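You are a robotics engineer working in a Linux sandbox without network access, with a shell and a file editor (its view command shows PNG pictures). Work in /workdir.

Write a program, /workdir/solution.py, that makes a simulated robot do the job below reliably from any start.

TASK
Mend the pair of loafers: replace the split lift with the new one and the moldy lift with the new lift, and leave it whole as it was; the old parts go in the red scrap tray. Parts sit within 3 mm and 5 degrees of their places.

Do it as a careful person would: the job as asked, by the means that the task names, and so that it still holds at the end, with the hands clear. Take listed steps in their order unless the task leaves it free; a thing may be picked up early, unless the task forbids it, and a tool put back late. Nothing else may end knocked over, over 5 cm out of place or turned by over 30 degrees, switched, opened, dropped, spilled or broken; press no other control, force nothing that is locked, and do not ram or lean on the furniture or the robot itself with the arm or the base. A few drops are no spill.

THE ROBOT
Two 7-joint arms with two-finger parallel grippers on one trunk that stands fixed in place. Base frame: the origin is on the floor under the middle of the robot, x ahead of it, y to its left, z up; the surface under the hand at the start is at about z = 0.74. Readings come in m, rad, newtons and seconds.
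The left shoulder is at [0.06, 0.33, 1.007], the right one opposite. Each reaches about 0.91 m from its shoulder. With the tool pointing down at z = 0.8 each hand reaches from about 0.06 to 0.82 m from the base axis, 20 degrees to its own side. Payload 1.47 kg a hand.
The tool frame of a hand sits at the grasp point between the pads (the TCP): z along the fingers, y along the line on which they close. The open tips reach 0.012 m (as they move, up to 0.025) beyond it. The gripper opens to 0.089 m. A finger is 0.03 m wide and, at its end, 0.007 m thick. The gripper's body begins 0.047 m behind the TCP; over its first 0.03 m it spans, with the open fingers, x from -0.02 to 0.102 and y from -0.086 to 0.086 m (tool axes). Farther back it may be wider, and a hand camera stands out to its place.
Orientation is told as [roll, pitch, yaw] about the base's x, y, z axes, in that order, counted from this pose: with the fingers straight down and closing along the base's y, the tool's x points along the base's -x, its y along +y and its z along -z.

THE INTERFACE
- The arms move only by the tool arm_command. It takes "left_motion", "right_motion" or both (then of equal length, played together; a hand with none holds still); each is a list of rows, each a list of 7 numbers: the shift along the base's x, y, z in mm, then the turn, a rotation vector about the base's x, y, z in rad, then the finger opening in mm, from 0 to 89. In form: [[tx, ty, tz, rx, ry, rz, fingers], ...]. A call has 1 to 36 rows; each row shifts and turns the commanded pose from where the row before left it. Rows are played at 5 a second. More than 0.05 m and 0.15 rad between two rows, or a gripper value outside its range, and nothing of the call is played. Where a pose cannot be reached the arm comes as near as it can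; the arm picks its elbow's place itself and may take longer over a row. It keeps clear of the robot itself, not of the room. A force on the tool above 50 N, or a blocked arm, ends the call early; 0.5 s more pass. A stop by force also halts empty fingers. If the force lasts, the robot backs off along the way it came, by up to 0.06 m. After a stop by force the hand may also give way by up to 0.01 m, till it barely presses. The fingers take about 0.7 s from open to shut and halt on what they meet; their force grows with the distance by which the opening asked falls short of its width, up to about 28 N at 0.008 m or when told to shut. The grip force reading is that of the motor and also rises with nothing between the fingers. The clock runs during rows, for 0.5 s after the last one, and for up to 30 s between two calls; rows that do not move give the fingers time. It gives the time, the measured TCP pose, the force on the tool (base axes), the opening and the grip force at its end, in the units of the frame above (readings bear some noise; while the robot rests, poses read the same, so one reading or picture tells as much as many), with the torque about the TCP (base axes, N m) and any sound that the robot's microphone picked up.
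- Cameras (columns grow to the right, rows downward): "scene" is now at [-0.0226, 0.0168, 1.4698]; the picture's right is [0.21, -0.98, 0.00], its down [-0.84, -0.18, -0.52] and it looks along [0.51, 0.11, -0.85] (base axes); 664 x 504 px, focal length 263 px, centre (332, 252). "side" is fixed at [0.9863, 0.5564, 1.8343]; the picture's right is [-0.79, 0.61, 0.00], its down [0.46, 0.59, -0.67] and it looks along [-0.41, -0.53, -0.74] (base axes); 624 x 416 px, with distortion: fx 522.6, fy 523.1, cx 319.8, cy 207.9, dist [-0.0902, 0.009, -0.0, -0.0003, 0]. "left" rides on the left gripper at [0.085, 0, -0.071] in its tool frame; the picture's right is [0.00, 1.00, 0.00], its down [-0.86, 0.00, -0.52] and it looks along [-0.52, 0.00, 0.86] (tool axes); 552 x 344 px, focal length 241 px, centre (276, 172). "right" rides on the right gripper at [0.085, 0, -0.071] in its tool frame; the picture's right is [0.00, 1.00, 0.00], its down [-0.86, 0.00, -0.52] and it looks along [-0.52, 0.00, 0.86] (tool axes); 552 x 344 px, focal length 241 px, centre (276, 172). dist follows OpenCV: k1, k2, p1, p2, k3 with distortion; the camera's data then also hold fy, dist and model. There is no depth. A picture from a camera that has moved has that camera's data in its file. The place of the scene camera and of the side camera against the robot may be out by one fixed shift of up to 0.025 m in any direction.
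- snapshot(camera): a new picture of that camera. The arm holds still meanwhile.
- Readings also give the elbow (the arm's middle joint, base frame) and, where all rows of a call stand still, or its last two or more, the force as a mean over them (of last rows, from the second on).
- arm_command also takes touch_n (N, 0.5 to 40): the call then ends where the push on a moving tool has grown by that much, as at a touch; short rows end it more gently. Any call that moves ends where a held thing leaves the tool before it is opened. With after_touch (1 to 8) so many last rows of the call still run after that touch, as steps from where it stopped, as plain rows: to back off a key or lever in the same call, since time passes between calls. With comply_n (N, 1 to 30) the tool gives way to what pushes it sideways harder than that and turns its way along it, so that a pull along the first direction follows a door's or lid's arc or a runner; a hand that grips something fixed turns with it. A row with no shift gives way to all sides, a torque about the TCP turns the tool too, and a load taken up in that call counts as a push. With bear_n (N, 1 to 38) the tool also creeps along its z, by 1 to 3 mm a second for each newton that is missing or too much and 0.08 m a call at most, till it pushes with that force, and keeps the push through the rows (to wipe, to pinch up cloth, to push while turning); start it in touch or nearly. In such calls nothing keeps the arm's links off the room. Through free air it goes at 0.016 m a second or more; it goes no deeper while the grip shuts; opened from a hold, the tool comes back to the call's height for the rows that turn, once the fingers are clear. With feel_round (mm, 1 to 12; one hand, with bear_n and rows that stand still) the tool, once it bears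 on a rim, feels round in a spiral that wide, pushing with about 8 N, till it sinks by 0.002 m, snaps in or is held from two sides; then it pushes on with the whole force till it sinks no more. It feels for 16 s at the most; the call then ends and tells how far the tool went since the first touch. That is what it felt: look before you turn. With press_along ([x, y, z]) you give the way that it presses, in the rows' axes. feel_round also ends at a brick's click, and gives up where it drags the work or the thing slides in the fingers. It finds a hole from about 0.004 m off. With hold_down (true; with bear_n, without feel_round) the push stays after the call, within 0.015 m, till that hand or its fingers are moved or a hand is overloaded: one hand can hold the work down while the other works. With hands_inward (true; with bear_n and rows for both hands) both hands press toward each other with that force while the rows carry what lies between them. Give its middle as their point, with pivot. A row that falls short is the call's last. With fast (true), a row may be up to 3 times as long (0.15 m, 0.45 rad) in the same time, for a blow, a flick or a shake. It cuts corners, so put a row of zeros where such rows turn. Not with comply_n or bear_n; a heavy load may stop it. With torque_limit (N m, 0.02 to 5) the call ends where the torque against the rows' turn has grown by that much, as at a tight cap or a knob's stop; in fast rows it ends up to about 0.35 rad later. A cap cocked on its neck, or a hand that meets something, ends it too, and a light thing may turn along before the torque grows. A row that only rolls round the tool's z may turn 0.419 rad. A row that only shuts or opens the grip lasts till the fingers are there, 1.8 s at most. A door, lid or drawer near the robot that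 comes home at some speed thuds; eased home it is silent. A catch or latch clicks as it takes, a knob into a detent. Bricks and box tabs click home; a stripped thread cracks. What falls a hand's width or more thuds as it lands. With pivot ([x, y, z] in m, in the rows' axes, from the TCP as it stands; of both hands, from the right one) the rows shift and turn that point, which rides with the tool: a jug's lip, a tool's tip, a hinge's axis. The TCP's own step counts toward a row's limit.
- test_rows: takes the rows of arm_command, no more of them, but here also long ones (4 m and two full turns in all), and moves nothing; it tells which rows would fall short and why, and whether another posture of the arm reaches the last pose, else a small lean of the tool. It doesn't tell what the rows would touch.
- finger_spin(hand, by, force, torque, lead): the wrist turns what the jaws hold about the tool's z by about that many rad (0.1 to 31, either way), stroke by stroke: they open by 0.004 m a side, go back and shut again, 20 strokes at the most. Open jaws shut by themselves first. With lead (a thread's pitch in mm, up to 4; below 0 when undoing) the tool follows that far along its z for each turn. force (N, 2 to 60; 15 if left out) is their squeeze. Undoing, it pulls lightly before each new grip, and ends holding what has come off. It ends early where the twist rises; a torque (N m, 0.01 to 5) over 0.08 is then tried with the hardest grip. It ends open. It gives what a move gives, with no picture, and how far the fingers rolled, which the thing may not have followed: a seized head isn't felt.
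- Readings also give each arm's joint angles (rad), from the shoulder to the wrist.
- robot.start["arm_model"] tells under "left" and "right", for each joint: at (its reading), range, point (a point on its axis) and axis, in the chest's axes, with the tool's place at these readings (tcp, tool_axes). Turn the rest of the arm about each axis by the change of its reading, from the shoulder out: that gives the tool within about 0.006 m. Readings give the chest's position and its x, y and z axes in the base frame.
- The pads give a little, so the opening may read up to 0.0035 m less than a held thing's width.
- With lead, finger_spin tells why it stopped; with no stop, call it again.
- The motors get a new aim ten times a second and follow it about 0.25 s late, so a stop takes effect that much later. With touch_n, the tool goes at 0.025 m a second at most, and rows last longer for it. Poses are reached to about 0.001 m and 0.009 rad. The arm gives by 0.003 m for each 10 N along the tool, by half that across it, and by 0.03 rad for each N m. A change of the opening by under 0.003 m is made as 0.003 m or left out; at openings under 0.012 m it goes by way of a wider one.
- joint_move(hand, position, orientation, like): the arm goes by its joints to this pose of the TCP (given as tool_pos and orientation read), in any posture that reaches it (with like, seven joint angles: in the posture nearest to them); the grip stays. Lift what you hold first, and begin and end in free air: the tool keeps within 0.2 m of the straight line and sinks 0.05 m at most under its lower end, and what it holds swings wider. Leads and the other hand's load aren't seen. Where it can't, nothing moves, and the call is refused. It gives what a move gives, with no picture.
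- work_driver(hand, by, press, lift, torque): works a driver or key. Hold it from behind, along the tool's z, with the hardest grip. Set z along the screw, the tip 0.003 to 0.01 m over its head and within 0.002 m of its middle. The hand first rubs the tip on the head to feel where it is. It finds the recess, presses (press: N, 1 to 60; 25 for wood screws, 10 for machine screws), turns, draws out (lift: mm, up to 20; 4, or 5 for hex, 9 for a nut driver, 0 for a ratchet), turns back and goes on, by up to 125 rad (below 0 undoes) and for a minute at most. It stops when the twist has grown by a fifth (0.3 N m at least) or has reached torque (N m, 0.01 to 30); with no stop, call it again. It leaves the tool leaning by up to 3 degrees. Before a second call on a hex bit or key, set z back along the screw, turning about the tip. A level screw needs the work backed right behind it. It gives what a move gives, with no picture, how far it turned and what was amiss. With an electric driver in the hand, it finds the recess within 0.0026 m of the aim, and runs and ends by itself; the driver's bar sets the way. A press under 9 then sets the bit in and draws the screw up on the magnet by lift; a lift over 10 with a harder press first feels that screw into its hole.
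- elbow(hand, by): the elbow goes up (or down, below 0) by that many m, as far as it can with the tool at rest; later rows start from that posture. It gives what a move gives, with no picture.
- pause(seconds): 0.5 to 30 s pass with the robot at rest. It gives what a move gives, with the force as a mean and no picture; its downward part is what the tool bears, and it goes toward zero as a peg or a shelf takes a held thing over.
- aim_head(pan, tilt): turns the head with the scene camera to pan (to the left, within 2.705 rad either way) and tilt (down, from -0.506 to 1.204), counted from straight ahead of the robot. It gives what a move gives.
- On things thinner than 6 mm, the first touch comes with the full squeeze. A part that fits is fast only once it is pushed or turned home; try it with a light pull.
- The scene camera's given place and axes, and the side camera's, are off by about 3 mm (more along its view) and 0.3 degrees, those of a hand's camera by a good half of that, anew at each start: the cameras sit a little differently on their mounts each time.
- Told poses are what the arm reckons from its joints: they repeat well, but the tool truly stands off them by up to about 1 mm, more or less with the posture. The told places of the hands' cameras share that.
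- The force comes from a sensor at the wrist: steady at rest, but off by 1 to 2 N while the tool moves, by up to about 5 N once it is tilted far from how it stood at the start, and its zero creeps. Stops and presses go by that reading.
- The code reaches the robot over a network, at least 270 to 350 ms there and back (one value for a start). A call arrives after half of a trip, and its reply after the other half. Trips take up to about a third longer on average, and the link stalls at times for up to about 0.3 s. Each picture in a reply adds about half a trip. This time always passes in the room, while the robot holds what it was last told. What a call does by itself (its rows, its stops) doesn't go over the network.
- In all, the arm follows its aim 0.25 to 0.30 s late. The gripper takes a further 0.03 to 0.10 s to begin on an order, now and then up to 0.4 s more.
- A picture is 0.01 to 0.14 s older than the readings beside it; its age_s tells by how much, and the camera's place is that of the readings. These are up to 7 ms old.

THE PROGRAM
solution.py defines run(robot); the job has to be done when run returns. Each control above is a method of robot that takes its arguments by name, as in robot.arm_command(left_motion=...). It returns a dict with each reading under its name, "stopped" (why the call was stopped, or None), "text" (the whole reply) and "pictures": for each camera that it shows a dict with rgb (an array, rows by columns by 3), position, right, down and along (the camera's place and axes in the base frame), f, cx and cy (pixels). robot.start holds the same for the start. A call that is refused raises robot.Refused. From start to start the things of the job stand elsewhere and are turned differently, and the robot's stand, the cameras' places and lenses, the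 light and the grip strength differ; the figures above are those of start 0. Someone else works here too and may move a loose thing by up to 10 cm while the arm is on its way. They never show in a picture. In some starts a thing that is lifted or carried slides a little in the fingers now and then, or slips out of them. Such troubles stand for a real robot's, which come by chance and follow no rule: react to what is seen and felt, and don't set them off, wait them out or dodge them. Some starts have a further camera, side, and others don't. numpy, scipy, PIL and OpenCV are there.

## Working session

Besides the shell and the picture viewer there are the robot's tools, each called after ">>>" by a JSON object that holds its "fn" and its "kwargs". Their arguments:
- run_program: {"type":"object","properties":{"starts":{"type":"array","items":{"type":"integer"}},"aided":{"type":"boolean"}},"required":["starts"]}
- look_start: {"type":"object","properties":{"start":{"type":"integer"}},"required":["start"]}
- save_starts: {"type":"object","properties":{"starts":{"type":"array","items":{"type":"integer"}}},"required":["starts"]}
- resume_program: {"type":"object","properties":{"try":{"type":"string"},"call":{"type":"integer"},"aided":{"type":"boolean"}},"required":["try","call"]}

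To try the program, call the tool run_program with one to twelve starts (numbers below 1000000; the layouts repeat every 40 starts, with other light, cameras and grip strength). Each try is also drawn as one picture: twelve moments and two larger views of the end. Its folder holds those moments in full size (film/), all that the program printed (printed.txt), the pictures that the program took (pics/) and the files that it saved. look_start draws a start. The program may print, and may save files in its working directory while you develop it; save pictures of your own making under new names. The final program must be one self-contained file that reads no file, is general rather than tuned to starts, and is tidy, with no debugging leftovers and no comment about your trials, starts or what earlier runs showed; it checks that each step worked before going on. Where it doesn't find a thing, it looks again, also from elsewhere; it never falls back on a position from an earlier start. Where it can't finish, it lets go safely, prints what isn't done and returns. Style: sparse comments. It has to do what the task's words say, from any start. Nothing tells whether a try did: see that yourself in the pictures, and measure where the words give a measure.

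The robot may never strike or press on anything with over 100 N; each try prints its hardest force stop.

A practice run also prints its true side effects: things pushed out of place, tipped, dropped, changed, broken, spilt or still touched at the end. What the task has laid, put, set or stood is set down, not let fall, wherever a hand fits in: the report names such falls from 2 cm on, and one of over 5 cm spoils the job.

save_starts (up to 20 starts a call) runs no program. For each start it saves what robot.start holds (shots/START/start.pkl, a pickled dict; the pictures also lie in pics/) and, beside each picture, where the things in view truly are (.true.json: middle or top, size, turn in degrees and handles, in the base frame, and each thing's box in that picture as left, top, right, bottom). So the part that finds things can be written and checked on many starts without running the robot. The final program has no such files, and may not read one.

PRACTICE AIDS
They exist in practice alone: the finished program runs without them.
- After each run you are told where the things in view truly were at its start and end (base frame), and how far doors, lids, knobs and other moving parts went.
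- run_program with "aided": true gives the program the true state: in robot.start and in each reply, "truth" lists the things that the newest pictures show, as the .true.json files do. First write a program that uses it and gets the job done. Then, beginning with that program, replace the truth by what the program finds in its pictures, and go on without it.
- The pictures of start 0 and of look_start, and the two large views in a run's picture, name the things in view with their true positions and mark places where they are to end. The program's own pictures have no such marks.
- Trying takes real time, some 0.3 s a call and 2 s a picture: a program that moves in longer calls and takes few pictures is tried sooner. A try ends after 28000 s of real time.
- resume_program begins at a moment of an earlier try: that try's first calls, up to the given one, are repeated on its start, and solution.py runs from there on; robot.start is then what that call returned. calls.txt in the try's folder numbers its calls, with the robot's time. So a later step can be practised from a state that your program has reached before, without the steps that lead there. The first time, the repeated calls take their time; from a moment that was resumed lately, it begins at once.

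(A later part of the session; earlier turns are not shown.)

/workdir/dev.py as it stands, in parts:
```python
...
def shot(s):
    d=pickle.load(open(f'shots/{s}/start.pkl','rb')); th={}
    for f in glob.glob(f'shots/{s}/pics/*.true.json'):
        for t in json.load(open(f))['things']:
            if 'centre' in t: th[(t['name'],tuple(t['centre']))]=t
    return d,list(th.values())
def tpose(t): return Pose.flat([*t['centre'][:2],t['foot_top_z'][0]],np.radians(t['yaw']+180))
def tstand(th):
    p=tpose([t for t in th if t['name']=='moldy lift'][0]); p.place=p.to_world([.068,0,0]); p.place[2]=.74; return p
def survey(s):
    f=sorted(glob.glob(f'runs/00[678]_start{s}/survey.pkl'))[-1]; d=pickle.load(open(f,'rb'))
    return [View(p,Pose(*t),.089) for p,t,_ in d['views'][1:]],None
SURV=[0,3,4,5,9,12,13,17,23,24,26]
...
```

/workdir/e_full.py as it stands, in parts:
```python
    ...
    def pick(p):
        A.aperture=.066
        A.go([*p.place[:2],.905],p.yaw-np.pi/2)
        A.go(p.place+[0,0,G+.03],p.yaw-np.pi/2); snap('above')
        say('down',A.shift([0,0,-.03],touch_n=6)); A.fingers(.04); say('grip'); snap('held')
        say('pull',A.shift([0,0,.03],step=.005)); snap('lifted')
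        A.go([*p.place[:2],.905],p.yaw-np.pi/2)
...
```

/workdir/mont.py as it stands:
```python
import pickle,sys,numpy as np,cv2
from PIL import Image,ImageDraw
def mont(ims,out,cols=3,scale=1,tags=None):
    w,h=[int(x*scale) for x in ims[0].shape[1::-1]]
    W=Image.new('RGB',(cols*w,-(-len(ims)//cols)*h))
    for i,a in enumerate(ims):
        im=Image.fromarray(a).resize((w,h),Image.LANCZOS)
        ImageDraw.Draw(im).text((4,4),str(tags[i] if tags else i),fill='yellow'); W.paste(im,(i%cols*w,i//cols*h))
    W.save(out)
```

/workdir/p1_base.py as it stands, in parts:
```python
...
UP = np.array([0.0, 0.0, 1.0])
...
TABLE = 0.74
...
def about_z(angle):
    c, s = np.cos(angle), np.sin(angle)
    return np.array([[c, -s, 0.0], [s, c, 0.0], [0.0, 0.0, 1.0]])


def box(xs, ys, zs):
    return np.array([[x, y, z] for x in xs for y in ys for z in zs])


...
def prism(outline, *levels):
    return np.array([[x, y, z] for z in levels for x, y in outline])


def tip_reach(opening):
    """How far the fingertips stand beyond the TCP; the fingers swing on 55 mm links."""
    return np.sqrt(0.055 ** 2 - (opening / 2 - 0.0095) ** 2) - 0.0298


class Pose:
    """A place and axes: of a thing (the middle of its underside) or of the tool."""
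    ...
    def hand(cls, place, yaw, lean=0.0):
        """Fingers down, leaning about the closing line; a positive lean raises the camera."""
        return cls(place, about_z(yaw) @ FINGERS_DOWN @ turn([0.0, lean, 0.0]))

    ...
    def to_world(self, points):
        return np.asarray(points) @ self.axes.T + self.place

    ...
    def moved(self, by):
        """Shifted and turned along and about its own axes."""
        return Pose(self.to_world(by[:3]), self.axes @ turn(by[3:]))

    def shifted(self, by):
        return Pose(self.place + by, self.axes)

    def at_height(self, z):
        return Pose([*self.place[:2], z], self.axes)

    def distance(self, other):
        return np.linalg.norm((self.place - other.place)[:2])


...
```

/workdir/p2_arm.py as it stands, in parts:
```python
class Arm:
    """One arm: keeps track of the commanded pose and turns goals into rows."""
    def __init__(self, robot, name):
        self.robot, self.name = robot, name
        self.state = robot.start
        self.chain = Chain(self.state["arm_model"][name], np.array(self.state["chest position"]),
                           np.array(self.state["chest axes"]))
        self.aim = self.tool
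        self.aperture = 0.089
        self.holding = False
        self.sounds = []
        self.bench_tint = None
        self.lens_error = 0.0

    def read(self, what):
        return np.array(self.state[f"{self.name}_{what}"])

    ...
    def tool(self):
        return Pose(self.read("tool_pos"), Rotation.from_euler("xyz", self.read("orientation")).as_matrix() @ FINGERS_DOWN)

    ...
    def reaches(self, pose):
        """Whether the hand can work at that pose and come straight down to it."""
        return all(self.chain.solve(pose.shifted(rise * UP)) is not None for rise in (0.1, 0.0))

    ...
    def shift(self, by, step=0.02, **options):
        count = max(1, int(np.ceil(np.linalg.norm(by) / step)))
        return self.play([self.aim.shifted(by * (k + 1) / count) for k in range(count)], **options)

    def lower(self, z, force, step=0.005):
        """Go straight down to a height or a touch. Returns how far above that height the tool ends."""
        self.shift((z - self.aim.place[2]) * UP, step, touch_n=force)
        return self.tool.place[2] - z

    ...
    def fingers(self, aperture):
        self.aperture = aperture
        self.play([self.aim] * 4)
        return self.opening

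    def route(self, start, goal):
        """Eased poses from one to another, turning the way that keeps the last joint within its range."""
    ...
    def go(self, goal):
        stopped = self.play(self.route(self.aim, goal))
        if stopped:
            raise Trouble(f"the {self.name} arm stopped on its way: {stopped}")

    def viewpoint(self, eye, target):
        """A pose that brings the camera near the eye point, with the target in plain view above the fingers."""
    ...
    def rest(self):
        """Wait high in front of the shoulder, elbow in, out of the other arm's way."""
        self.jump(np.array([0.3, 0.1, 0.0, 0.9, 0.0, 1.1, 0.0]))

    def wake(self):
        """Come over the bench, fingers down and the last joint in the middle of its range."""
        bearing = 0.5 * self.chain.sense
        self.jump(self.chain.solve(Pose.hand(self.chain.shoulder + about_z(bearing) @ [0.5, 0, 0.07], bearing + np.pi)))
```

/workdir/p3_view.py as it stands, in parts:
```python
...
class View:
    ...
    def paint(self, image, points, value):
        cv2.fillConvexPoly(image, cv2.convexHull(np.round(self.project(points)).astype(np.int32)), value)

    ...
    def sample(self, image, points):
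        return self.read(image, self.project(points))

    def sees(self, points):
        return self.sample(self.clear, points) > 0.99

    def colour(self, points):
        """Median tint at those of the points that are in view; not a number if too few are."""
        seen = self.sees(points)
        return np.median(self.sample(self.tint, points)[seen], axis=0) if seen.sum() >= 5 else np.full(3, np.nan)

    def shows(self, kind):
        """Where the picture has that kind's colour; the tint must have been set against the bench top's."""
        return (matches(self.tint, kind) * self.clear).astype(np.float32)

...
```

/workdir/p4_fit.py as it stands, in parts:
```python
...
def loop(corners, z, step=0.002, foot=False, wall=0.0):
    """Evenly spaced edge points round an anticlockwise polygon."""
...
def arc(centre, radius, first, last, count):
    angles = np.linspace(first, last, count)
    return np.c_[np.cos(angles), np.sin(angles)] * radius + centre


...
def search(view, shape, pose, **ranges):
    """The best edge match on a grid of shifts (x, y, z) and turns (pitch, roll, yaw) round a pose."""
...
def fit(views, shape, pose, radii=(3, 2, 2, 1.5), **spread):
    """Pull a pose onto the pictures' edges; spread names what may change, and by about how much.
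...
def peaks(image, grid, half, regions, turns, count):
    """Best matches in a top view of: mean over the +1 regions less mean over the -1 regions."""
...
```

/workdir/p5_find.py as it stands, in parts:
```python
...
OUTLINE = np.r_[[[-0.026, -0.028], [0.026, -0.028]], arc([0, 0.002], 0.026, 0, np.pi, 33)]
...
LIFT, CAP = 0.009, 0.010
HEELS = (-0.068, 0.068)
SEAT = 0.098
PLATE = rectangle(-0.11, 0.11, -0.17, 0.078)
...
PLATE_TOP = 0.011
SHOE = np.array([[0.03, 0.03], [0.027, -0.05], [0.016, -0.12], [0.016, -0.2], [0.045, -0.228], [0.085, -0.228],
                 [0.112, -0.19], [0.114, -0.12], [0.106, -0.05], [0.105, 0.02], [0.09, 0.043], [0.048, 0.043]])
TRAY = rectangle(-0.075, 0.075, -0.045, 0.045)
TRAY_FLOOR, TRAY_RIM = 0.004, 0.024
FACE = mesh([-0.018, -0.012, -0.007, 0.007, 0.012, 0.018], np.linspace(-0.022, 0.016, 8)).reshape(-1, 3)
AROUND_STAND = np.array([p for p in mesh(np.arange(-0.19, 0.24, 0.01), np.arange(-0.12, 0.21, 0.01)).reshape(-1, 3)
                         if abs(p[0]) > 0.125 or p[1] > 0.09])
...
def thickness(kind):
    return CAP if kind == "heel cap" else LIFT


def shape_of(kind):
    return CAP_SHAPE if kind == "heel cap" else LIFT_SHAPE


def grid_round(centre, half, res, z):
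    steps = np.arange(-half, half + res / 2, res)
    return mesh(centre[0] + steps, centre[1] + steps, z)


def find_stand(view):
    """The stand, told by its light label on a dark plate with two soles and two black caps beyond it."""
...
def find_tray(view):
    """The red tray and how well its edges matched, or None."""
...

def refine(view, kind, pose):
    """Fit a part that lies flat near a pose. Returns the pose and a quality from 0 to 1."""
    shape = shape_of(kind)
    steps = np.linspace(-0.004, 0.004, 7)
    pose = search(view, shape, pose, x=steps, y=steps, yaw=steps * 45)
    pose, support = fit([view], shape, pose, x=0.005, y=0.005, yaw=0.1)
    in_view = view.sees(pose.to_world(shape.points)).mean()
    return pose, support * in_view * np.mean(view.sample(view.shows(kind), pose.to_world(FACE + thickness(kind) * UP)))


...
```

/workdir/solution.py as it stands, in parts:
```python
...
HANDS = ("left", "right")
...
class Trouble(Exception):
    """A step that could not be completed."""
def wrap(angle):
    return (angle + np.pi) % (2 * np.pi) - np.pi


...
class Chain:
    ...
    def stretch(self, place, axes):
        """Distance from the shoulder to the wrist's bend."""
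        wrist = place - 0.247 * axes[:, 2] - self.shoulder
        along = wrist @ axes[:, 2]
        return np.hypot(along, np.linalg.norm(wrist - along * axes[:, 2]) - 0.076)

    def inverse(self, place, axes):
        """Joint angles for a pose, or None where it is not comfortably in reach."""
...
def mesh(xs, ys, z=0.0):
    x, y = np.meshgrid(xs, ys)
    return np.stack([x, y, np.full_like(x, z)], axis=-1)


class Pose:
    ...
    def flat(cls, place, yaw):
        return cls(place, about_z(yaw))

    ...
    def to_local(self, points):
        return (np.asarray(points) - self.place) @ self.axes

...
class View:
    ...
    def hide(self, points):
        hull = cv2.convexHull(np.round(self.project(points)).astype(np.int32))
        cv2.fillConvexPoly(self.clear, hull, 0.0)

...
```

```bash
cd /workdir && python - <<'E'
s=open('p5_find.py').read()
a=s.index('def refine(')
s=s[:a]+'''def refine(view, kind, pose, slack=0.004, swing=0.18):
    """Fit a part that lies flat near a pose. Returns a quality from 0 to 1, and the pose."""
    shape = shape_of(kind)
    steps = np.linspace(-slack, slack, 2 * round(slack / 0.0014) + 1)
    pose = search(view, shape, pose, x=steps, y=steps, yaw=np.linspace(-swing, swing, 2 * round(swing / 0.06) + 1))
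    pose, support = fit([view], shape, pose, x=0.005, y=0.005, yaw=0.1)
    face = pose.to_world(FACE + thickness(kind) * UP)
    halo = pose.to_world(prism(HALO, thickness(kind) / 2))
    alike = np.abs(view.sample(view.tint, halo) - view.colour(face)) < [0.25, 0.15, 0.07]
    in_view = view.sees(pose.to_world(shape.points)).mean()
    coloured = np.mean(view.sample(view.shows(kind), face))
    return support * np.sqrt(in_view * coloured) * (1 - np.all(alike, axis=1).mean()), pose


def find_parts(view, kind, centre, half, level=TABLE):
    """Parts of that kind that lie flat at a level within a square, as (quality, pose), best first."""
    grid = grid_round(centre, half + 0.05, 0.002, level + thickness(kind))
    top = view.sample(view.shows(kind), grid)
    matched = peaks(top, grid, 0.05, ((OUTLINE * 1.3, -1), (OUTLINE, 1)), np.arange(0, 2 * np.pi, np.pi / 12), 5)
    found = [refine(view, kind, pose.at_height(level)) for score, pose in matched if score > 0.35]
    return sorted((item for item in found if item[0] > 0.35), key=lambda item: -item[0])


def locate(views, kind, stand):
    """Poses of the loose parts of that kind on which several views agree, best first."""
    found = sorted((item for view in views for item in find_parts(view, kind, stand.place, 0.33)), key=lambda item: -item[0])
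    scored = []
    for _, pose in found:
        if all(pose.distance(other) > 0.035 for _, other in scored):
            qualities = sorted(refine(view, kind, pose)[0] for view in views)
            scored.append(((2 * qualities[-1] + qualities[-2]) / 3, pose))
    return [pose for quality, pose in sorted(scored, key=lambda item: -item[0]) if quality > 0.42]
'''
s=s.replace('''AROUND_STAND =''','''HALO = loop(OUTLINE * 1.33, 0.0, 0.006)[0][:, :2]
AROUND_STAND =''')
open('p5_find.py','w').write(s)
E
cat > p6_room.py <<'E'


class Thing:
    """A loose part or the tray; its pose is None while it is not known."""

    def __init__(self, kind, pose=None):
        self.kind, self.pose = kind, pose
        self.outline, self.height = (TRAY, TRAY_RIM) if kind == "tray" else (OUTLINE, thickness(kind))

    def hull(self, margin=0.0):
        return self.pose.to_world(prism(self.outline + margin * np.sign(self.outline), 0.0, self.height))


def hand_points(opening):
    """Points on the underside of the fingers, the gripper's body, its camera and the wrist, in the tool frame."""
    half, tip, across = opening / 2, tip_reach(opening), (-0.015, 0.0, 0.015)
    side = np.r_[box(across, (half, half + 0.008), (tip,)), box(across, (half + 0.016,), (tip - 0.024,)),
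                 box(across, (half + 0.028, half + 0.042), (tip - 0.046,)),
                 box((-0.02, 0.02), (0.0, 0.02, 0.04, 0.055), (-0.047,)), box((-0.04, 0.04), (0.0, 0.025, 0.05), (-0.09,)),
                 box((0.065, 0.09, 0.115), (0.0, 0.022), (-0.056,)), prism(arc([0, 0], 0.052, 0, np.pi, 7), -0.14)]
    return np.r_[side, side * [1, -1, 1]]


class Grip:
    """A way to take a flat part by its edges: the tool's pose in the part's frame."""

    RIM = np.r_[OUTLINE, loop(OUTLINE, 0.0)[0][:, :2]]

    def __init__(self, yaw, lean=0.0):
        axes = about_z(yaw)[:2, :2]
        rim, middle = self.RIM @ axes, (np.array([0.0, -0.004]) @ axes)[0]
        sides = [rim[sign * rim[:, 1] > np.max(sign * rim[:, 1]) - 2e-4] for sign in (-1, 1)]
        first, second = (side[np.argmin(np.abs(side[:, 0] - middle))] for side in sides)
        skew, self.width = np.abs(second - first)
        offset = -0.025 * lean
        pad = [*(axes @ (first + second) / 2), 0.002 + (0.015 - abs(offset)) * np.sin(abs(lean))]
        self.tool = Pose.hand(pad, yaw, lean).moved([-offset, 0, -tip_reach(self.width), 0, 0, 0])
        self.wide = self.width + 0.015
        self.cost = 10 * abs(lean) + (2 + 100 * skew * (1 + 6 * abs(lean)) if self.width > 0.057 or skew > 0.003 else 0)

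    def points(self):
        """The hand's points in the part's frame while the fingers open or close."""
        return self.tool.to_world(np.r_[hand_points(self.wide), hand_points(self.width)[:6]])


class Room:
    """What stands how high on the bench, and how far a point is from it sideways."""

    RES = 0.002
    LEVELS = np.r_[np.arange(0.001, 0.03, 0.004), np.arange(0.035, 0.21, 0.012)]

    def __init__(self, stand, views, things):
        grid = grid_round(stand.place, 0.42, 2 * self.RES, TABLE)
        shoes = SHOE, SHOE * [-1, 1]
        votes = []
        for view in views:
            bench, usable = view.shows("bench"), view.clear.copy()
            for thing in things:
                view.paint(bench, thing.hull(0.004), 1.0)
            for shoe in shoes:
                view.paint(usable, stand.to_world(prism(shoe, 0.03, 0.125)), 0.0)
            votes.append(np.dstack([np.ones_like(bench), bench, np.maximum(bench, view.shows("dark"))]) * usable[..., None])
        solid, heights = np.ones(grid.shape[:2], bool), np.zeros(grid.shape[:2], np.float32)
        for z in np.arange(0.0, 0.2, 0.012):
            seen, bench, empty = np.moveaxis(sum(v.sample(vote, grid + z * UP) for v, vote in zip(views, votes)), -1, 0)
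            if z == 0:
                bare = ndimage.binary_closing(bench > 0.45 * seen + 0.1)
            solid = ndimage.binary_opening(solid & (empty < 0.3 * seen + 0.1), np.ones((3, 3)))
            heights[solid] = z + 0.012
        self.corner = grid[0, 0, :2] - self.RES / 2
        self.fixed, self.bare = (np.kron(image, np.ones((2, 2))).astype(np.float32) for image in (heights, bare))
        self.draw(self.fixed, stand, PLATE * 1.02, PLATE_TOP)
        for x, shoe in zip(HEELS, shoes):
            self.draw(self.fixed, stand, shoe, SEAT + 0.02)
        for x in HEELS:
            self.draw(self.fixed, stand, OUTLINE + [x, 0], SEAT + 2 * LIFT + CAP)
        self.furnish(things)

    def draw(self, image, pose, outline, value):
        corners = (pose.to_world(prism(outline, 0.0))[:, :2] - self.corner) / self.RES
        cv2.fillPoly(image, [np.round(corners * 16).astype(np.int32)], float(value), shift=4)

    def signed_distance(self, mask):
        outside, inside = (cv2.distanceTransform(m.astype(np.uint8), cv2.DIST_L2, 5) for m in (~mask, mask))
        return np.clip(self.RES * (outside - inside), -0.05, 0.2)

    def furnish(self, things):
        """Put the loose things on the map."""
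        heights = self.fixed.copy()
        for thing in sorted(things, key=lambda thing: thing.kind != "tray"):
            self.draw(heights, thing.pose, thing.outline, thing.pose.place[2] - TABLE + thing.height)
            if thing.kind == "tray":
                self.draw(heights, thing.pose, TRAY - 0.005 * np.sign(TRAY), TRAY_FLOOR)
        self.gaps = np.array([self.signed_distance(heights > level) for level in self.LEVELS])
        self.elbow_room = self.signed_distance((heights > 0) | (self.bare < 0.5))
        self.tops = cv2.dilate(heights, cv2.getStructuringElement(cv2.MORPH_ELLIPSE, (13, 13)))

    def cells(self, points):
        columns, rows = np.moveaxis(np.round((points[..., :2] - self.corner) / self.RES).astype(int), -1, 0)
        return np.clip(rows, 0, len(self.fixed) - 1), np.clip(columns, 0, len(self.fixed) - 1)

    def crowding(self, points):
        """A cost for each set of points that grows as its nearest point comes within 16 mm of something."""
        level = np.clip(np.searchsorted(self.LEVELS, points[..., 2] - TABLE) - 1, 0, len(self.LEVELS) - 1)
        gap = self.gaps[(level, *self.cells(points))].min(axis=-1)
        return (np.maximum(0, 0.016 - gap) / 0.004) ** 2

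    def rise_over(self, points):
        """How much higher the points have to be to pass over everything."""
        return np.max(TABLE + self.tops[self.cells(points)] - points[..., 2])
E
cat > t.py <<'E'
from dev import *
ims=[]; W={}
for s in SURV:
    t0=time.time()
    d,th=shot(s); S=tstand(th); vs,_=survey(s)
    ref=vs[2].colour(S.to_world(AROUND_STAND))
    for v in vs: v.tint-=ref
    news=[tpose(t) for t in th if t['name']=='new lift']
    T=Thing('tray',max(filter(None,map(find_tray,vs)),key=lambda r:r[0])[1])
    P=locate(vs,'new lift',S)
    print(s,[round(1000*min(p.distance(n) for n in news)) for p in P],[len(locate(vs,k,S)) for k in ('heel cap','brown lift','moldy lift','split lift')],round(time.time()-t0,1))
    things=[T]+[Thing('new lift',p) for p in P[:2]]
    R=Room(S,vs,things); W[s]=(S,things,R)
    im=cv2.applyColorMap(np.clip(R.fixed/.21*255,0,255).astype(np.uint8),cv2.COLORMAP_TURBO)[...,::-1].copy(); im[R.elbow_room>0]=(200,230,200); im[R.elbow_room>.045]=255
    ims.append(im[::-1])
mont(ims,'v/a.png',4)
E
python t.py 2>&1 | grep -v Warn
```

```text
0 [3, 1] [0, 0, 0, 0] 7.6
3 [3, 2] [0, 0, 0, 0] 7.8
4 [3, 2] [0, 0, 0, 0] 7.6
5 [1, 2] [0, 0, 0, 0] 7.5
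9 [2, 2] [0, 0, 0, 0] 7.9
12 [0, 1] [0, 0, 0, 0] 8.3
13 [2, 2] [0, 0, 0, 0] 8.2
17 [2, 3] [0, 0, 0, 0] 8.8
23 [3, 4] [0, 0, 0, 0] 8.6
24 [1, 1] [0, 0, 0, 0] 8.7
26 [1, 0] [1, 0, 0, 0] 8.5
```

View /workdir/v/a.png

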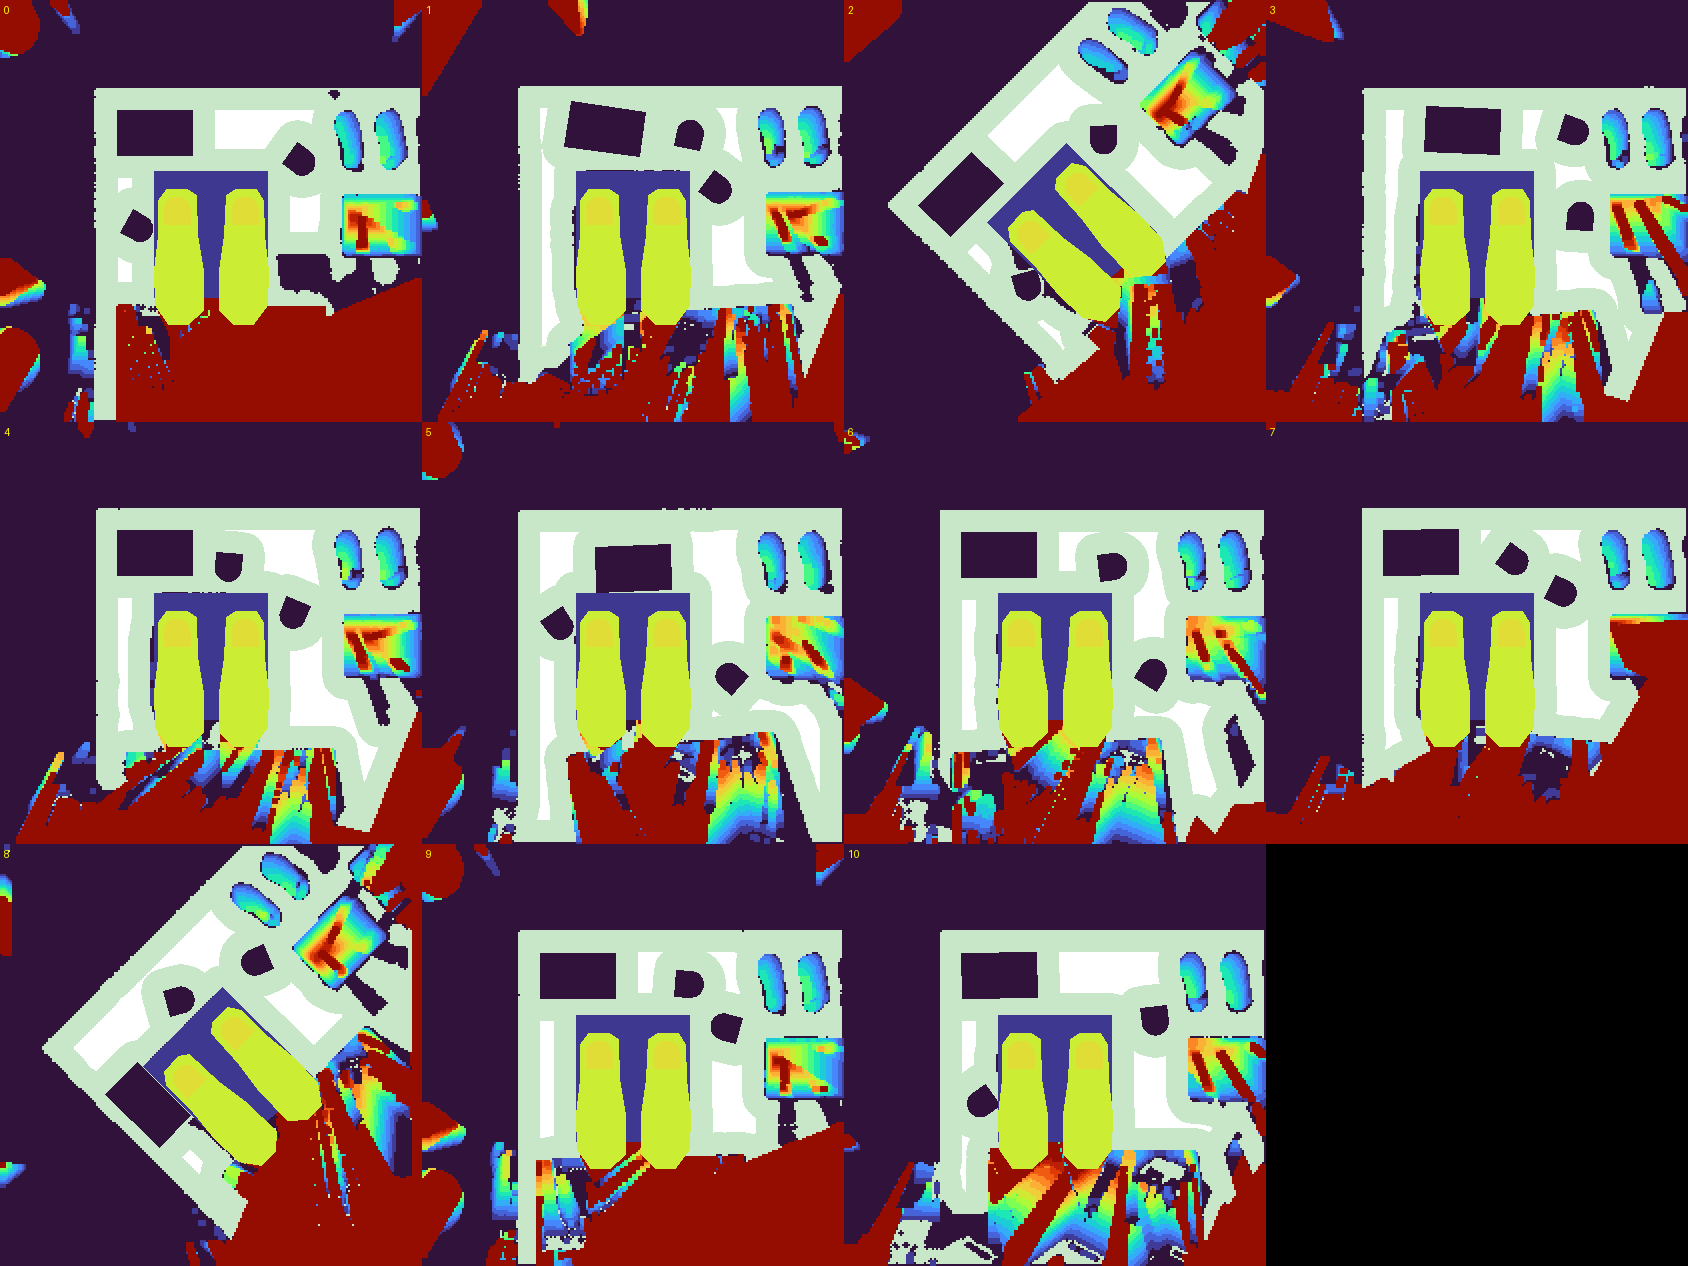

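```bash
cd /workdir && cat > p7_job.py <<'E'


class Heel:
    """The seat of a heel, the parts now on its pins, and the arm and grip that work on it."""

    def __init__(self, pose):
        self.pose, self.count, self.readings = pose, 3, 0
        self.arm = self.grip = None

    def level(self, number):
        return self.pose.shifted(number * LIFT * UP)


class Cobbler:
    # Where the camera goes and what it looks at, in the stand's frame.
    OUTLOOKS = (((-0.19, -0.03), (-0.17, 0.0)), ((-0.12, 0.19), (-0.1, 0.12)), ((0.05, 0.14), (0.05, 0.06)),
                ((0.2, 0.22), (0.22, 0.1)), ((0.3, 0.06), (0.26, 0.03)), ((0.19, -0.06), (0.2, -0.06)))
    GRIPS = [Grip(yaw, lean) for yaw in np.arange(-12, 12) * np.pi / 12 for lean in (0.0, 0.15, 0.3, 0.45, -0.2)]
    PIN_TOP = 0.027

    def __init__(self, robot):
        self.arms = [Arm(robot, name) for name in HANDS]
        self.arm = self.stand = self.room = None
        self.tray = Thing("tray")
        self.loose = [Thing("new lift"), Thing("new lift")]
        self.scrapped, self.blocked = [], []
        self.held = self.grip = None

    # Getting about

    def use(self, arm):
        if arm is self.arm:
            return
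        if self.arm:
            self.rise()
        for other in self.arms:
            if other is not arm:
                other.rest()
        arm.wake()
        self.arm = arm
        if self.stand and arm.bench_tint is None:
            view = self.view_from(self.stand.to_world([0.0, 0.1, 0.39]), self.stand.to_world([0.0, 0.1, 0.0]))
            arm.bench_tint = view.colour(self.stand.to_world(AROUND_STAND))

    def rise(self, z=TABLE + 0.3):
        if self.arm.aim.place[2] < z:
            self.arm.go(self.arm.aim.at_height(z))

    def look(self):
        view = self.arm.look()
        if self.arm.holding:
            self.held.pose = self.arm.tool @ self.grip.inverse()
            view.hide(self.held.hull(0.003))
        return view

    def view_from(self, eye, target):
        self.rise()
        self.arm.go(self.arm.viewpoint(eye, target))
        return self.look()

    def travel(self, goal, hover):
        """Go up, across and over a goal, no higher than is needed to clear everything on the way."""
        arm, ceiling = self.arm, TABLE + 0.23
        points = hand_points(arm.opening)
        if arm.holding:
            points = np.r_[points, self.grip.to_local(prism(OUTLINE, 0.0))]
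        self.furnish()
        sweep = [pose.to_world(points) for pose in arm.route(arm.aim.at_height(ceiling), goal.at_height(ceiling))]
        z = max(min(ceiling + self.room.rise_over(np.array(sweep)) + 0.016, ceiling), goal.place[2] + hover)
        self.rise(z)
        arm.go(goal.at_height(z))

    # Keeping track of the bench

    def furnish(self, without=None):
        things = [thing for thing in [self.tray, *self.loose] if thing.pose and thing is not without]
        self.room.furnish(things + [Thing("old lift", self.tray.pose @ pose) for pose in self.scrapped])

    def find_heels(self):
        """Find the stand and return its heels, the split one first."""
        self.use(self.arms[0])
        for x, y in ((0.5, 0.04), (0.52, -0.1), (0.55, 0.2), (0.4, 0.1), (0.6, 0.05), (0.45, 0.35), (0.42, -0.15)):
            view = self.view_from(np.array([x, y, TABLE + 0.44]), np.array([x, y - 0.06, TABLE]))
            self.stand = find_stand(view)
            if self.stand:
                break
        else:
            raise Trouble("the loafers were not found")
        self.arm.bench_tint = view.colour(self.stand.to_world(AROUND_STAND))
        views = self.survey()
        heels = [Heel(self.stand.moved([x, 0, SEAT, 0, 0, 0])) for x in HEELS]
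        for heel in heels:
            ways = [(arm, Grip(yaw)) for yaw in (-np.pi / 2, np.pi / 2) for arm in self.arms]
            ways = [(arm, grip) for arm, grip in ways if arm.reaches(heel.pose @ grip.tool)]
            if not ways:
                raise Trouble("a heel is out of reach")
            heel.arm, heel.grip = min(ways, key=lambda way: way[0].chain.stretch(heel.pose @ way[1].tool) > 0.62)
        return sorted(heels, key=lambda heel: greenness(views, heel.pose))

    def survey(self):
        """Look at the bench from all round; find the tray and the loose parts and map what else stands there."""
        views = [self.view_from(self.stand.to_world([*eye, 0.39]), self.stand.to_world([*target, 0.0]))
                 for eye, target in self.OUTLOOKS]
        trays = [found for found in map(find_tray, views) if found]
        if not trays:
            raise Trouble("the scrap tray was not found")
        self.move_tray(max(trays, key=lambda found: found[0])[1])
        for kind in {part.kind for part in self.loose}:
            poses = iter(locate(views, kind, self.stand))
            for part in self.loose:
                if part.kind == kind:
                    part.pose = next(poses, None)
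        self.room = Room(self.stand, views, [thing for thing in [self.tray, *self.loose] if thing.pose])
        return views

    def move_tray(self, pose):
        if self.tray.pose and abs(wrap(pose.yaw - self.tray.pose.yaw)) > np.pi / 2:
            pose = pose.moved([0, 0, 0, 0, 0, np.pi])
        self.tray.pose = pose

    def find_again(self, part):
        """Look for a part where it was and round about. Returns how far it has moved, or None if it is gone."""
        view, before = self.look(), part.pose
        quality, part.pose = refine(view, part.kind, before)
        if quality < 0.5:
            others = [other.pose for other in self.loose if other is not part and other.pose]
            found = [(quality, part.pose), *find_parts(view, part.kind, before.place, 0.13, before.place[2])]
            found = [item for item in found if item[0] > 0.4 and all(item[1].distance(other) > 0.02 for other in others)]
            part.pose = max(found, key=lambda item: item[0])[1] if found else None
        return part.pose and part.pose.distance(before) + 0.05 * abs(wrap(part.pose.yaw - before.yaw))

    # Picking up and setting down

    def plan_grip(self, kind, heel):
        """The part, arm and grip to use; the heel's own grip is preferred, as it needs no second pick."""
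        options = []
        for part in self.loose:
            if part.kind == kind and part.pose:
                self.furnish(without=part)
                for grip in [heel.grip, *self.GRIPS]:
                    tool = part.pose @ grip.tool
                    cost = grip.cost + self.room.crowding(part.pose.to_world(grip.points())) + 5 * (grip is not heel.grip)
                    cost += sum(20 for other in self.blocked if other.distance(tool) < 0.02 and abs(wrap(other.yaw - tool.yaw)) < 0.4)
                    options += [(cost + 6 * (arm is not heel.arm), part, arm, grip) for arm in self.arms]
        for _, part, arm, grip in sorted(options, key=lambda option: option[0]):
            if arm.reaches(part.pose @ grip.tool):
                return part, arm, grip
        return None

    def take(self, part, arm, grip):
        """One try at a loose part; False if it has moved, or something is in the way."""
        self.use(arm)
        arm.aperture = grip.wide
        self.travel(part.pose @ grip.tool, 0.08)
        for height in (0.03, 0.0):
            moved = self.find_again(part)
            if moved is None or moved > 0.012:
                return False
            goal = part.pose @ grip.tool
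            arm.go(goal.at_height(arm.aim.place[2]))
            if arm.lower(goal.place[2] + height, 5) > 0.003:
                self.blocked.append(goal)
                arm.shift(0.02 * UP)
                return False
        if not self.close(part, grip, 0.9):
            return False
        self.loose.remove(part)
        arm.shift(0.02 * UP, 0.007)
        return True

    def close(self, part, grip, swing):
        """Shut the fingers on a part that still lies flat, and see how it sits between them."""
        arm = self.arm
        width = arm.fingers(0.04)
        if not 0.047 < width < 0.068:
            arm.fingers(grip.wide)
            return False
        arm.holding, self.held = True, part
        self.centre()
        quality, pose = refine(arm.look(), part.kind, part.pose, 0.006, swing if width > 0.0535 or grip.width > 0.0535 else 0.06)
        self.grip = (pose if quality > 0.2 else part.pose).inverse() @ arm.tool
        if width < 0.0535 and quality > 0.2:
            arm.lens_error += self.grip.inverse().place[1]
            self.grip = Pose.hand([0.0, *self.grip.place[1:]], np.pi / 2 * np.sign(self.grip.yaw), self.grip.lean)
        return True

    def centre(self):
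        """Give way along the closing line till neither finger pushes a fixed part aside."""
        across = self.arm.aim.axes[:, 1]
        for _ in range(3):
            push = (self.arm.read("force") - self.arm.idle_force) @ across
            if abs(push) < 2.0:
                break
            self.arm.shift(np.clip(2e-4 * push, -0.002, 0.002) * across)

    def release(self, gap=0.012):
        self.arm.holding = False
        self.arm.fingers(self.arm.opening + gap)
        self.arm.shift(0.03 * UP, 0.01)

    def plan_place(self, spots, yaws, costs, gap, then=None):
        """The best pose for the held part among spots and yaws; `then` is a heel whose grip must work there too."""
        width = self.arm.opening
        hand = self.grip.to_world(np.r_[hand_points(width + gap), hand_points(width)[:6], self.grip.to_local(prism(HALO / 1.33, 0.003))])
        if then:
            hand = np.r_[hand, then.grip.points()]
        table = np.array([costs + self.room.crowding(spots[:, None] + hand @ about_z(yaw).T)
                          + 0.4 * abs(wrap(yaw + self.grip.yaw - self.arm.aim.yaw)) for yaw in yaws])
        for index in np.argsort(table, axis=None)[:6000]:
            pose = Pose.flat(spots[index % len(spots)], yaws[index // len(spots)])
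            if self.arm.reaches(pose @ self.grip) and (not then or then.arm.reaches(pose @ then.grip.tool)):
                return pose
        raise Trouble(f"there is no room to put the {self.held.kind} down")

    def set_down(self, pose, gap):
        """Lower the held part till it touches and let go; False, and still held, if it touches too early."""
        arm, goal = self.arm, pose @ self.grip
        arm.go(goal.at_height(arm.aim.place[2]))
        if arm.lower(goal.place[2] - 0.006, 3.5) > 0.012:
            arm.shift(0.03 * UP)
            return False
        self.release(gap)
        return True

    def park(self, heel):
        """Set the held part down on a bare place where the heel's grip can take it up again."""
        for _ in range(5):
            self.furnish()
            spots = grid_round(self.stand.place, 0.3, 0.008, TABLE).reshape(-1, 3)
            spots = spots[self.room.elbow_room[self.room.cells(spots)] > 0.036]
            costs = 8 * np.linalg.norm(spots - heel.pose.place, axis=1)
            costs += (np.maximum(0, 0.052 - self.room.elbow_room[self.room.cells(spots)]) / 0.007) ** 2
            pose = self.plan_place(spots, self.stand.yaw + np.arange(24) * np.pi / 12, costs, 0.012, heel)
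            self.travel(pose @ self.grip, 0.08)
            view, patch = self.look(), pose.to_world(mesh(*[np.linspace(-0.03, 0.03, 9)] * 2).reshape(-1, 3))
            clutter = view.sees(patch) & (view.sample(view.shows("bench"), patch) < 0.5)
            if clutter.mean() < 0.1 and self.set_down(pose, 0.012):
                self.held.pose = pose
                self.loose.append(self.held)
                return
            self.room.draw(self.room.bare, pose, OUTLINE, 0)
        raise Trouble(f"no bare place was found for the {self.held.kind}")

    def scrap(self, heel):
        """Set the held part down in the tray."""
        for _ in range(5):
            self.furnish()
            slots = mesh(np.linspace(-0.036, 0.036, 25), np.linspace(-0.008, 0.008, 9), TRAY_FLOOR).reshape(-1, 3)
            slots = np.r_[slots, slots + (LIFT - 0.001) * UP]
            costs = 600 * slots[:, 2] - 150 * np.abs(slots[:, 0]) + 100 * np.abs(slots[:, 1])
            before = self.tray.pose
            yaws = before.yaw - self.grip.yaw + np.arange(4) * np.pi / 2
            slot = before.inverse() @ self.plan_place(before.to_world(slots), yaws, costs, 0.006)
            self.travel(before @ slot @ self.grip, 0.1)
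            found = find_tray(self.look())
            if not found:
                self.survey()
                continue
            self.move_tray(found[1])
            if self.tray.pose.distance(before) < 0.012 and self.set_down((self.tray.pose @ slot).at_height(TABLE + TRAY_FLOOR), 0.006):
                self.scrapped.append(slot.at_height(TRAY_FLOOR))
                return
        raise Trouble(f"the {self.held.kind} could not be put in the tray")

    def pick_up(self, kind, heel, square):
        """Take a loose part; if `square`, end with it in the heel's grip, setting it down on the way if need be."""
        for _ in range(10):
            plan = self.plan_grip(kind, heel)
            if not plan:
                self.survey()
            elif self.take(*plan):
                if plan[1] is heel.arm and (plan[2] is heel.grip or not square):
                    return
                self.park(heel)
        raise Trouble(f"the {kind} could not be picked up")

    # Work on the heels

    def take_off(self, heel):
        """Draw the top part off the pins and keep it in the hand."""
        arm, number = heel.arm, heel.count - 1
        self.use(arm)
        arm.aperture = heel.grip.wide
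        self.travel(heel.level(number) @ heel.grip.tool, 0.03)
        arm.go((heel.level(number) @ heel.grip.tool).shifted(0.03 * UP))
        view = self.look()
        part = Thing("heel cap" if heel.count == 3 else kind_of_lift(view, heel.level(number)), heel.level(number))
        if not heel.readings:
            quality, part.pose = refine(view, part.kind, part.pose, 0.008)
            if quality < 0.2:
                raise Trouble("the heel cap is not where it should be")
            heel.pose = part.pose.at_height(heel.pose.place[2])
        goal = part.pose @ heel.grip.tool
        arm.go(goal.at_height(arm.aim.place[2]))
        if arm.lower(goal.place[2], 6) > 0.003 or not self.close(part, heel.grip, 0.0):
            raise Trouble(f"the fingers did not get round the {part.kind}")
        heel.readings += 1
        seen = (arm.tool @ self.grip.inverse()).at_height(heel.pose.place[2])
        heel.pose = heel.pose.shifted((seen.place - heel.pose.place) / heel.readings)
        arm.shift((self.PIN_TOP + 0.012 - number * LIFT) * UP, 0.005)
        heel.count -= 1

    def put_on(self, heel):
        """Slide the held part down the pins; a cap is then pressed till it clicks."""
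        arm, seat = self.arm, heel.level(heel.count)
        above = self.PIN_TOP + 0.004 - heel.count * LIFT
        self.travel(seat @ self.grip, above)
        for x, y in ((0, 0), (0, 1.5), (0, -1.5), (1.5, 0), (-1.5, 0), (0, 3), (0, -3), (1.5, 2), (-1.5, -2), (1.5, -2), (-1.5, 2)):
            goal = seat.moved([x / 1000, y / 1000, 0, 0, 0, 0]) @ self.grip
            arm.go(goal.shifted(above * UP))
            arm.look()
            arm.sounds.clear()
            if arm.lower(goal.place[2] - 0.003, 8, 0.004) < 0.007:
                break
            arm.shift(0.005 * UP)
        else:
            raise Trouble(f"the {self.held.kind} does not go onto the pins")
        if self.held.kind == "heel cap":
            self.press(seat)
        else:
            self.release()
        heel.count += 1
        arm.look()

    def press(self, seat):
        arm = self.arm
        for force in (14, 24, 34):
            if "snap" not in arm.sounds:
                arm.shift(-(0.004 + 3e-4 * force) * UP, 0.002, touch_n=force)
        self.release()
        if "snap" not in arm.sounds:
            raise Trouble("a heel cap did not click")

    def mend(self, heel):
        sound = []
        while heel.count:
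            self.take_off(heel)
            if self.held.kind in ("split lift", "moldy lift"):
                self.scrap(heel)
                break
            sound.append(self.held.kind)
            self.park(heel)
        for kind in ["new lift", *sound[::-1]]:
            self.pick_up(kind, heel, True)
            self.put_on(heel)


def run(robot):
    cobbler = Cobbler(robot)
    try:
        for heel in cobbler.find_heels():
            cobbler.mend(heel)
        print("Both loafers are mended.")
    except (Trouble, robot.Refused) as trouble:
        print(f"Not finished: {trouble}.")
    cobbler.rise()
E
python - <<'E'
s=open('p5_find.py').read()
s+='''

def greenness(views, seat):
    """How green the back of a heel is; it tells the moldy one from the split one."""
    wall = seat.to_world(prism(arc([0, 0.002], 0.026, 0.7, np.pi - 0.7, 15), *np.linspace(0, 2 * LIFT, 10))).reshape(10, 15, 3)
    greens = [np.max(np.mean(view.sample(view.tint, wall)[..., 2], axis=1)) for view in views
              if view.sees(wall).all() and seat.to_local(view.eye)[1] > 0.1]
    return np.mean(greens) if greens else 0.0


def kind_of_lift(view, pose):
    _, warmth, green = view.colour(pose.to_world(FACE + LIFT * UP))
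    return "moldy lift" if green > 0.03 else "brown lift" if warmth > 0.3 else "split lift"
'''
open('p5_find.py','w').write(s)
s=open('p2_arm.py').read()
s=s.replace('''        self.lens_error = 0.0
''','''        self.lens_error = 0.0
        self.idle_force = np.zeros(3)
''')
s=s.replace('''        self.aperture = aperture
        self.play([self.aim] * 4)''','''        self.aperture, self.idle_force = aperture, self.read("force")
        self.play([self.aim] * 4)''')
open('p2_arm.py','w').write(s)
E
cat > dbg.py <<'E'


import pickle, functools, traceback
LOG=[]; DEPTH=[0]; COB=[None]
def _fmt(a):
    if isinstance(a,Pose): return f'P({a.place[0]:.4f},{a.place[1]:.4f},{a.place[2]:.4f};{np.degrees(a.yaw):.1f})'
    if isinstance(a,Thing): return f'{a.kind}@{a.pose and _fmt(a.pose)}'
    if isinstance(a,Grip): return f'G({np.degrees(a.tool.yaw):.0f},{a.tool.lean:.2f})'
    if isinstance(a,Arm): return a.name
    if isinstance(a,Heel): return 'H'+_fmt(a.pose)
    if isinstance(a,(tuple,list)): return '('+','.join(_fmt(x) for x in a[:6])+')'
    if isinstance(a,(float,np.floating)): return f'{a:.4f}'
    if isinstance(a,(np.ndarray,View)): return '.'
    return str(a)[:160]
def _trace(owner,name,skip=1,when=lambda r:True):
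    f=owner[name] if isinstance(owner,dict) else getattr(owner,name)
    @functools.wraps(f)
    def g(*a,**k):
        if isinstance(a[0],Cobbler): COB[0]=a[0]
        DEPTH[0]+=1
        try: r=f(*a,**k)
        except Exception as e:
            DEPTH[0]-=1; print(' '*DEPTH[0]+f'{name} !! {type(e).__name__} {e}'); raise
        DEPTH[0]-=1
        c=COB[0]
        if when(r): print(f"{' '*DEPTH[0]}{name}{_fmt(a[skip:])} -> {_fmt(r)}  [t{c.arm.state['clock'] if c and c.arm else 0:.0f} pic{len(LOG)-1}]")
        return r
    if isinstance(owner,dict): owner[name]=g
    else: setattr(owner,name,g)
for n in 'find_heels find_again plan_grip take close plan_place set_down park scrap take_off put_on press check_grip recover'.split():
    if hasattr(Cobbler,n): _trace(Cobbler,n)
_trace(Cobbler,'survey'); _trace(Arm,'lower'); _trace(globals(),'kind_of_lift'); _trace(globals(),'greenness')
_trace(globals(),'refine',when=lambda r:len(traceback.extract_stack())and not any(f.name in('locate','find_parts') for f in traceback.extract_stack()))
_play=Arm.play
def play(self,poses,**o):
    try: return _play(self,poses,**o)
    finally:
        s=self.state
        if s.get('heard') or (s['stopped'] and "row's line" not in s['stopped']) or 'out of reach' in s['text']: print('   >>',s['clock'],s.get('heard'),s['stopped'],_fmt(self.tool),self.opening,'REACH' if 'out of reach' in s['text'] else '')
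Arm.play=play
class Spy:
    def __init__(s,r): s.r=r
    def __getattr__(s,n): return getattr(s.r,n)
    def snapshot(s,camera):
        r=s.r.snapshot(camera=camera); c=COB[0]; a=c.arm; p=dict(r['pictures'][camera]); p['rgb']=cv2.imencode('.png',np.asarray(p['rgb']))[1]
        LOG.append(dict(tag=[f.name for f in traceback.extract_stack() if f.name not in('g','look','snapshot')][-1],pic=p,tool=(a.tool.place,a.tool.axes),opening=a.opening,tint=a.bench_tint,lens=a.lens_error,
            truth=r.get('truth'),held=a.holding and (c.held.kind,c.grip and (c.grip.place,c.grip.axes)),t=a.state['clock'],arm=a.name,stand=c.stand and (c.stand.place,c.stand.axes)))
        return r
_run=run
def run(robot):
    try: _run(Spy(robot))
    finally: pickle.dump(LOG,open('log.pkl','wb'))
E
cat > build.sh <<'E'
cd /workdir; cat p[0-9]_*.py > clean.py; if [ "$1" = final ]; then cp clean.py solution.py; else cat clean.py dbg.py > solution.py; fi; python -c "exec(open('/workdir/solution.py').read())"
E
sh build.sh
```

```text
(no output)
```

>>> {"fn": "run_program", "kwargs": {"starts": [0], "aided": true}}

```text
start 0: the program crashed; ended at 43 s after 23 calls; force stops 0; side effects: none; picture: runs/012_start0/film.png
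truly, at the start (base frame, m): new lift middle [0.641, 0.063, 0.744], turned 53.0 degrees; brown lift middle [0.528, -0.038, 0.851], turned -180.0 degrees; new lift middle [0.316, -0.071, 0.744], turned 59.0 degrees; brown lift middle [0.392, -0.038, 0.851], turned -180.0 degrees; black heel cap middle [0.528, -0.038, 0.861], turned -180.0 degrees; black heel cap middle [0.392, -0.038, 0.861], turned -180.0 degrees; split lift middle [0.528, -0.038, 0.842], turned -180.0 degrees; moldy lift middle [0.392, -0.038, 0.842], turned -180.0 degrees; red scrap tray top [0.35, 0.12, 0.744], turned -180.0 degrees; red scrap tray middle [0.35, 0.12, 0.752], turned -180.0 degrees; leaflet middle [0.482, -0.318, 0.873], turned 180.0 degrees
truly, at the end (base frame, m): new lift middle [0.641, 0.063, 0.744], turned 53.0 degrees; brown lift middle [0.528, -0.038, 0.851], turned -180.0 degrees; new lift middle [0.316, -0.071, 0.744], turned 59.0 degrees; brown lift middle [0.392, -0.038, 0.851], turned -180.0 degrees; black heel cap middle [0.528, -0.038, 0.861], turned -180.0 degrees; black heel cap middle [0.392, -0.038, 0.861], turned -180.0 degrees; split lift middle [0.528, -0.038, 0.842], turned -180.0 degrees; moldy lift middle [0.392, -0.038, 0.842], turned -180.0 degrees; red scrap tray top [0.35, 0.12, 0.744], turned -180.0 degrees; sign mast middle [0.765, -0.1, 0.834], turned 0.0 degrees; medium post middle [0.745, -0.025, 0.778], turned -180.0 degrees; sign mast middle [0.83, -0.1, 0.834], turned -180.0 degrees; short post middle [0.8, -0.025, 0.768], turned -180.0 degrees; pink baby loafer middle [0.736, 0.105, 0.765], turned -176.0 degrees; leaflet middle [0.482, -0.318, 0.873], turned 180.0 degrees; long post middle [0.855, -0.025, 0.788], turned -180.0 degrees
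 survey() -> (.,.,.,.,.,.)  [t35 pic6]
 greenness(P(0.3918,-0.0398,0.8380;-0.1)) -> 0.0531  [t35 pic6]
 greenness(P(0.5278,-0.0400,0.8380;-0.1)) -> -0.0824  [t35 pic6]
find_heels() -> (HP(0.5278,-0.0400,0.8380;-0.1),HP(0.3918,-0.0398,0.8380;-0.1))  [t35 pic6]
   >> 42.0 None None P(0.5711,-0.0482,0.9592;-153.9) 0.0667 REACH
take_off !! Trouble the left arm stopped on its way: out of reach
Not finished: the left arm stopped on its way: out of reach.
   >> 43.1 None None P(0.5703,-0.0472,0.9616;-154.1) 0.0667 REACH
Traceback (most recent call last):
  File "solution.py", line 1137, in run
    try: _run(Spy(robot))
         ~~~~^^^^^^^^^^^^
  File "solution.py", line 1086, in run
    cobbler.rise()
    ~~~~~~~~~~~~^^
  File "solution.py", line 777, in rise
    self.arm.go(self.arm.aim.at_height(z))
    ~~~~~~~~~~~^^^^^^^^^^^^^^^^^^^^^^^^^^^
  File "solution.py", line 279, in go
    raise Trouble(f"the {self.name} arm stopped on its way: {stopped}")
<run_path>.Trouble: the left arm stopped on its way: out of reach
```

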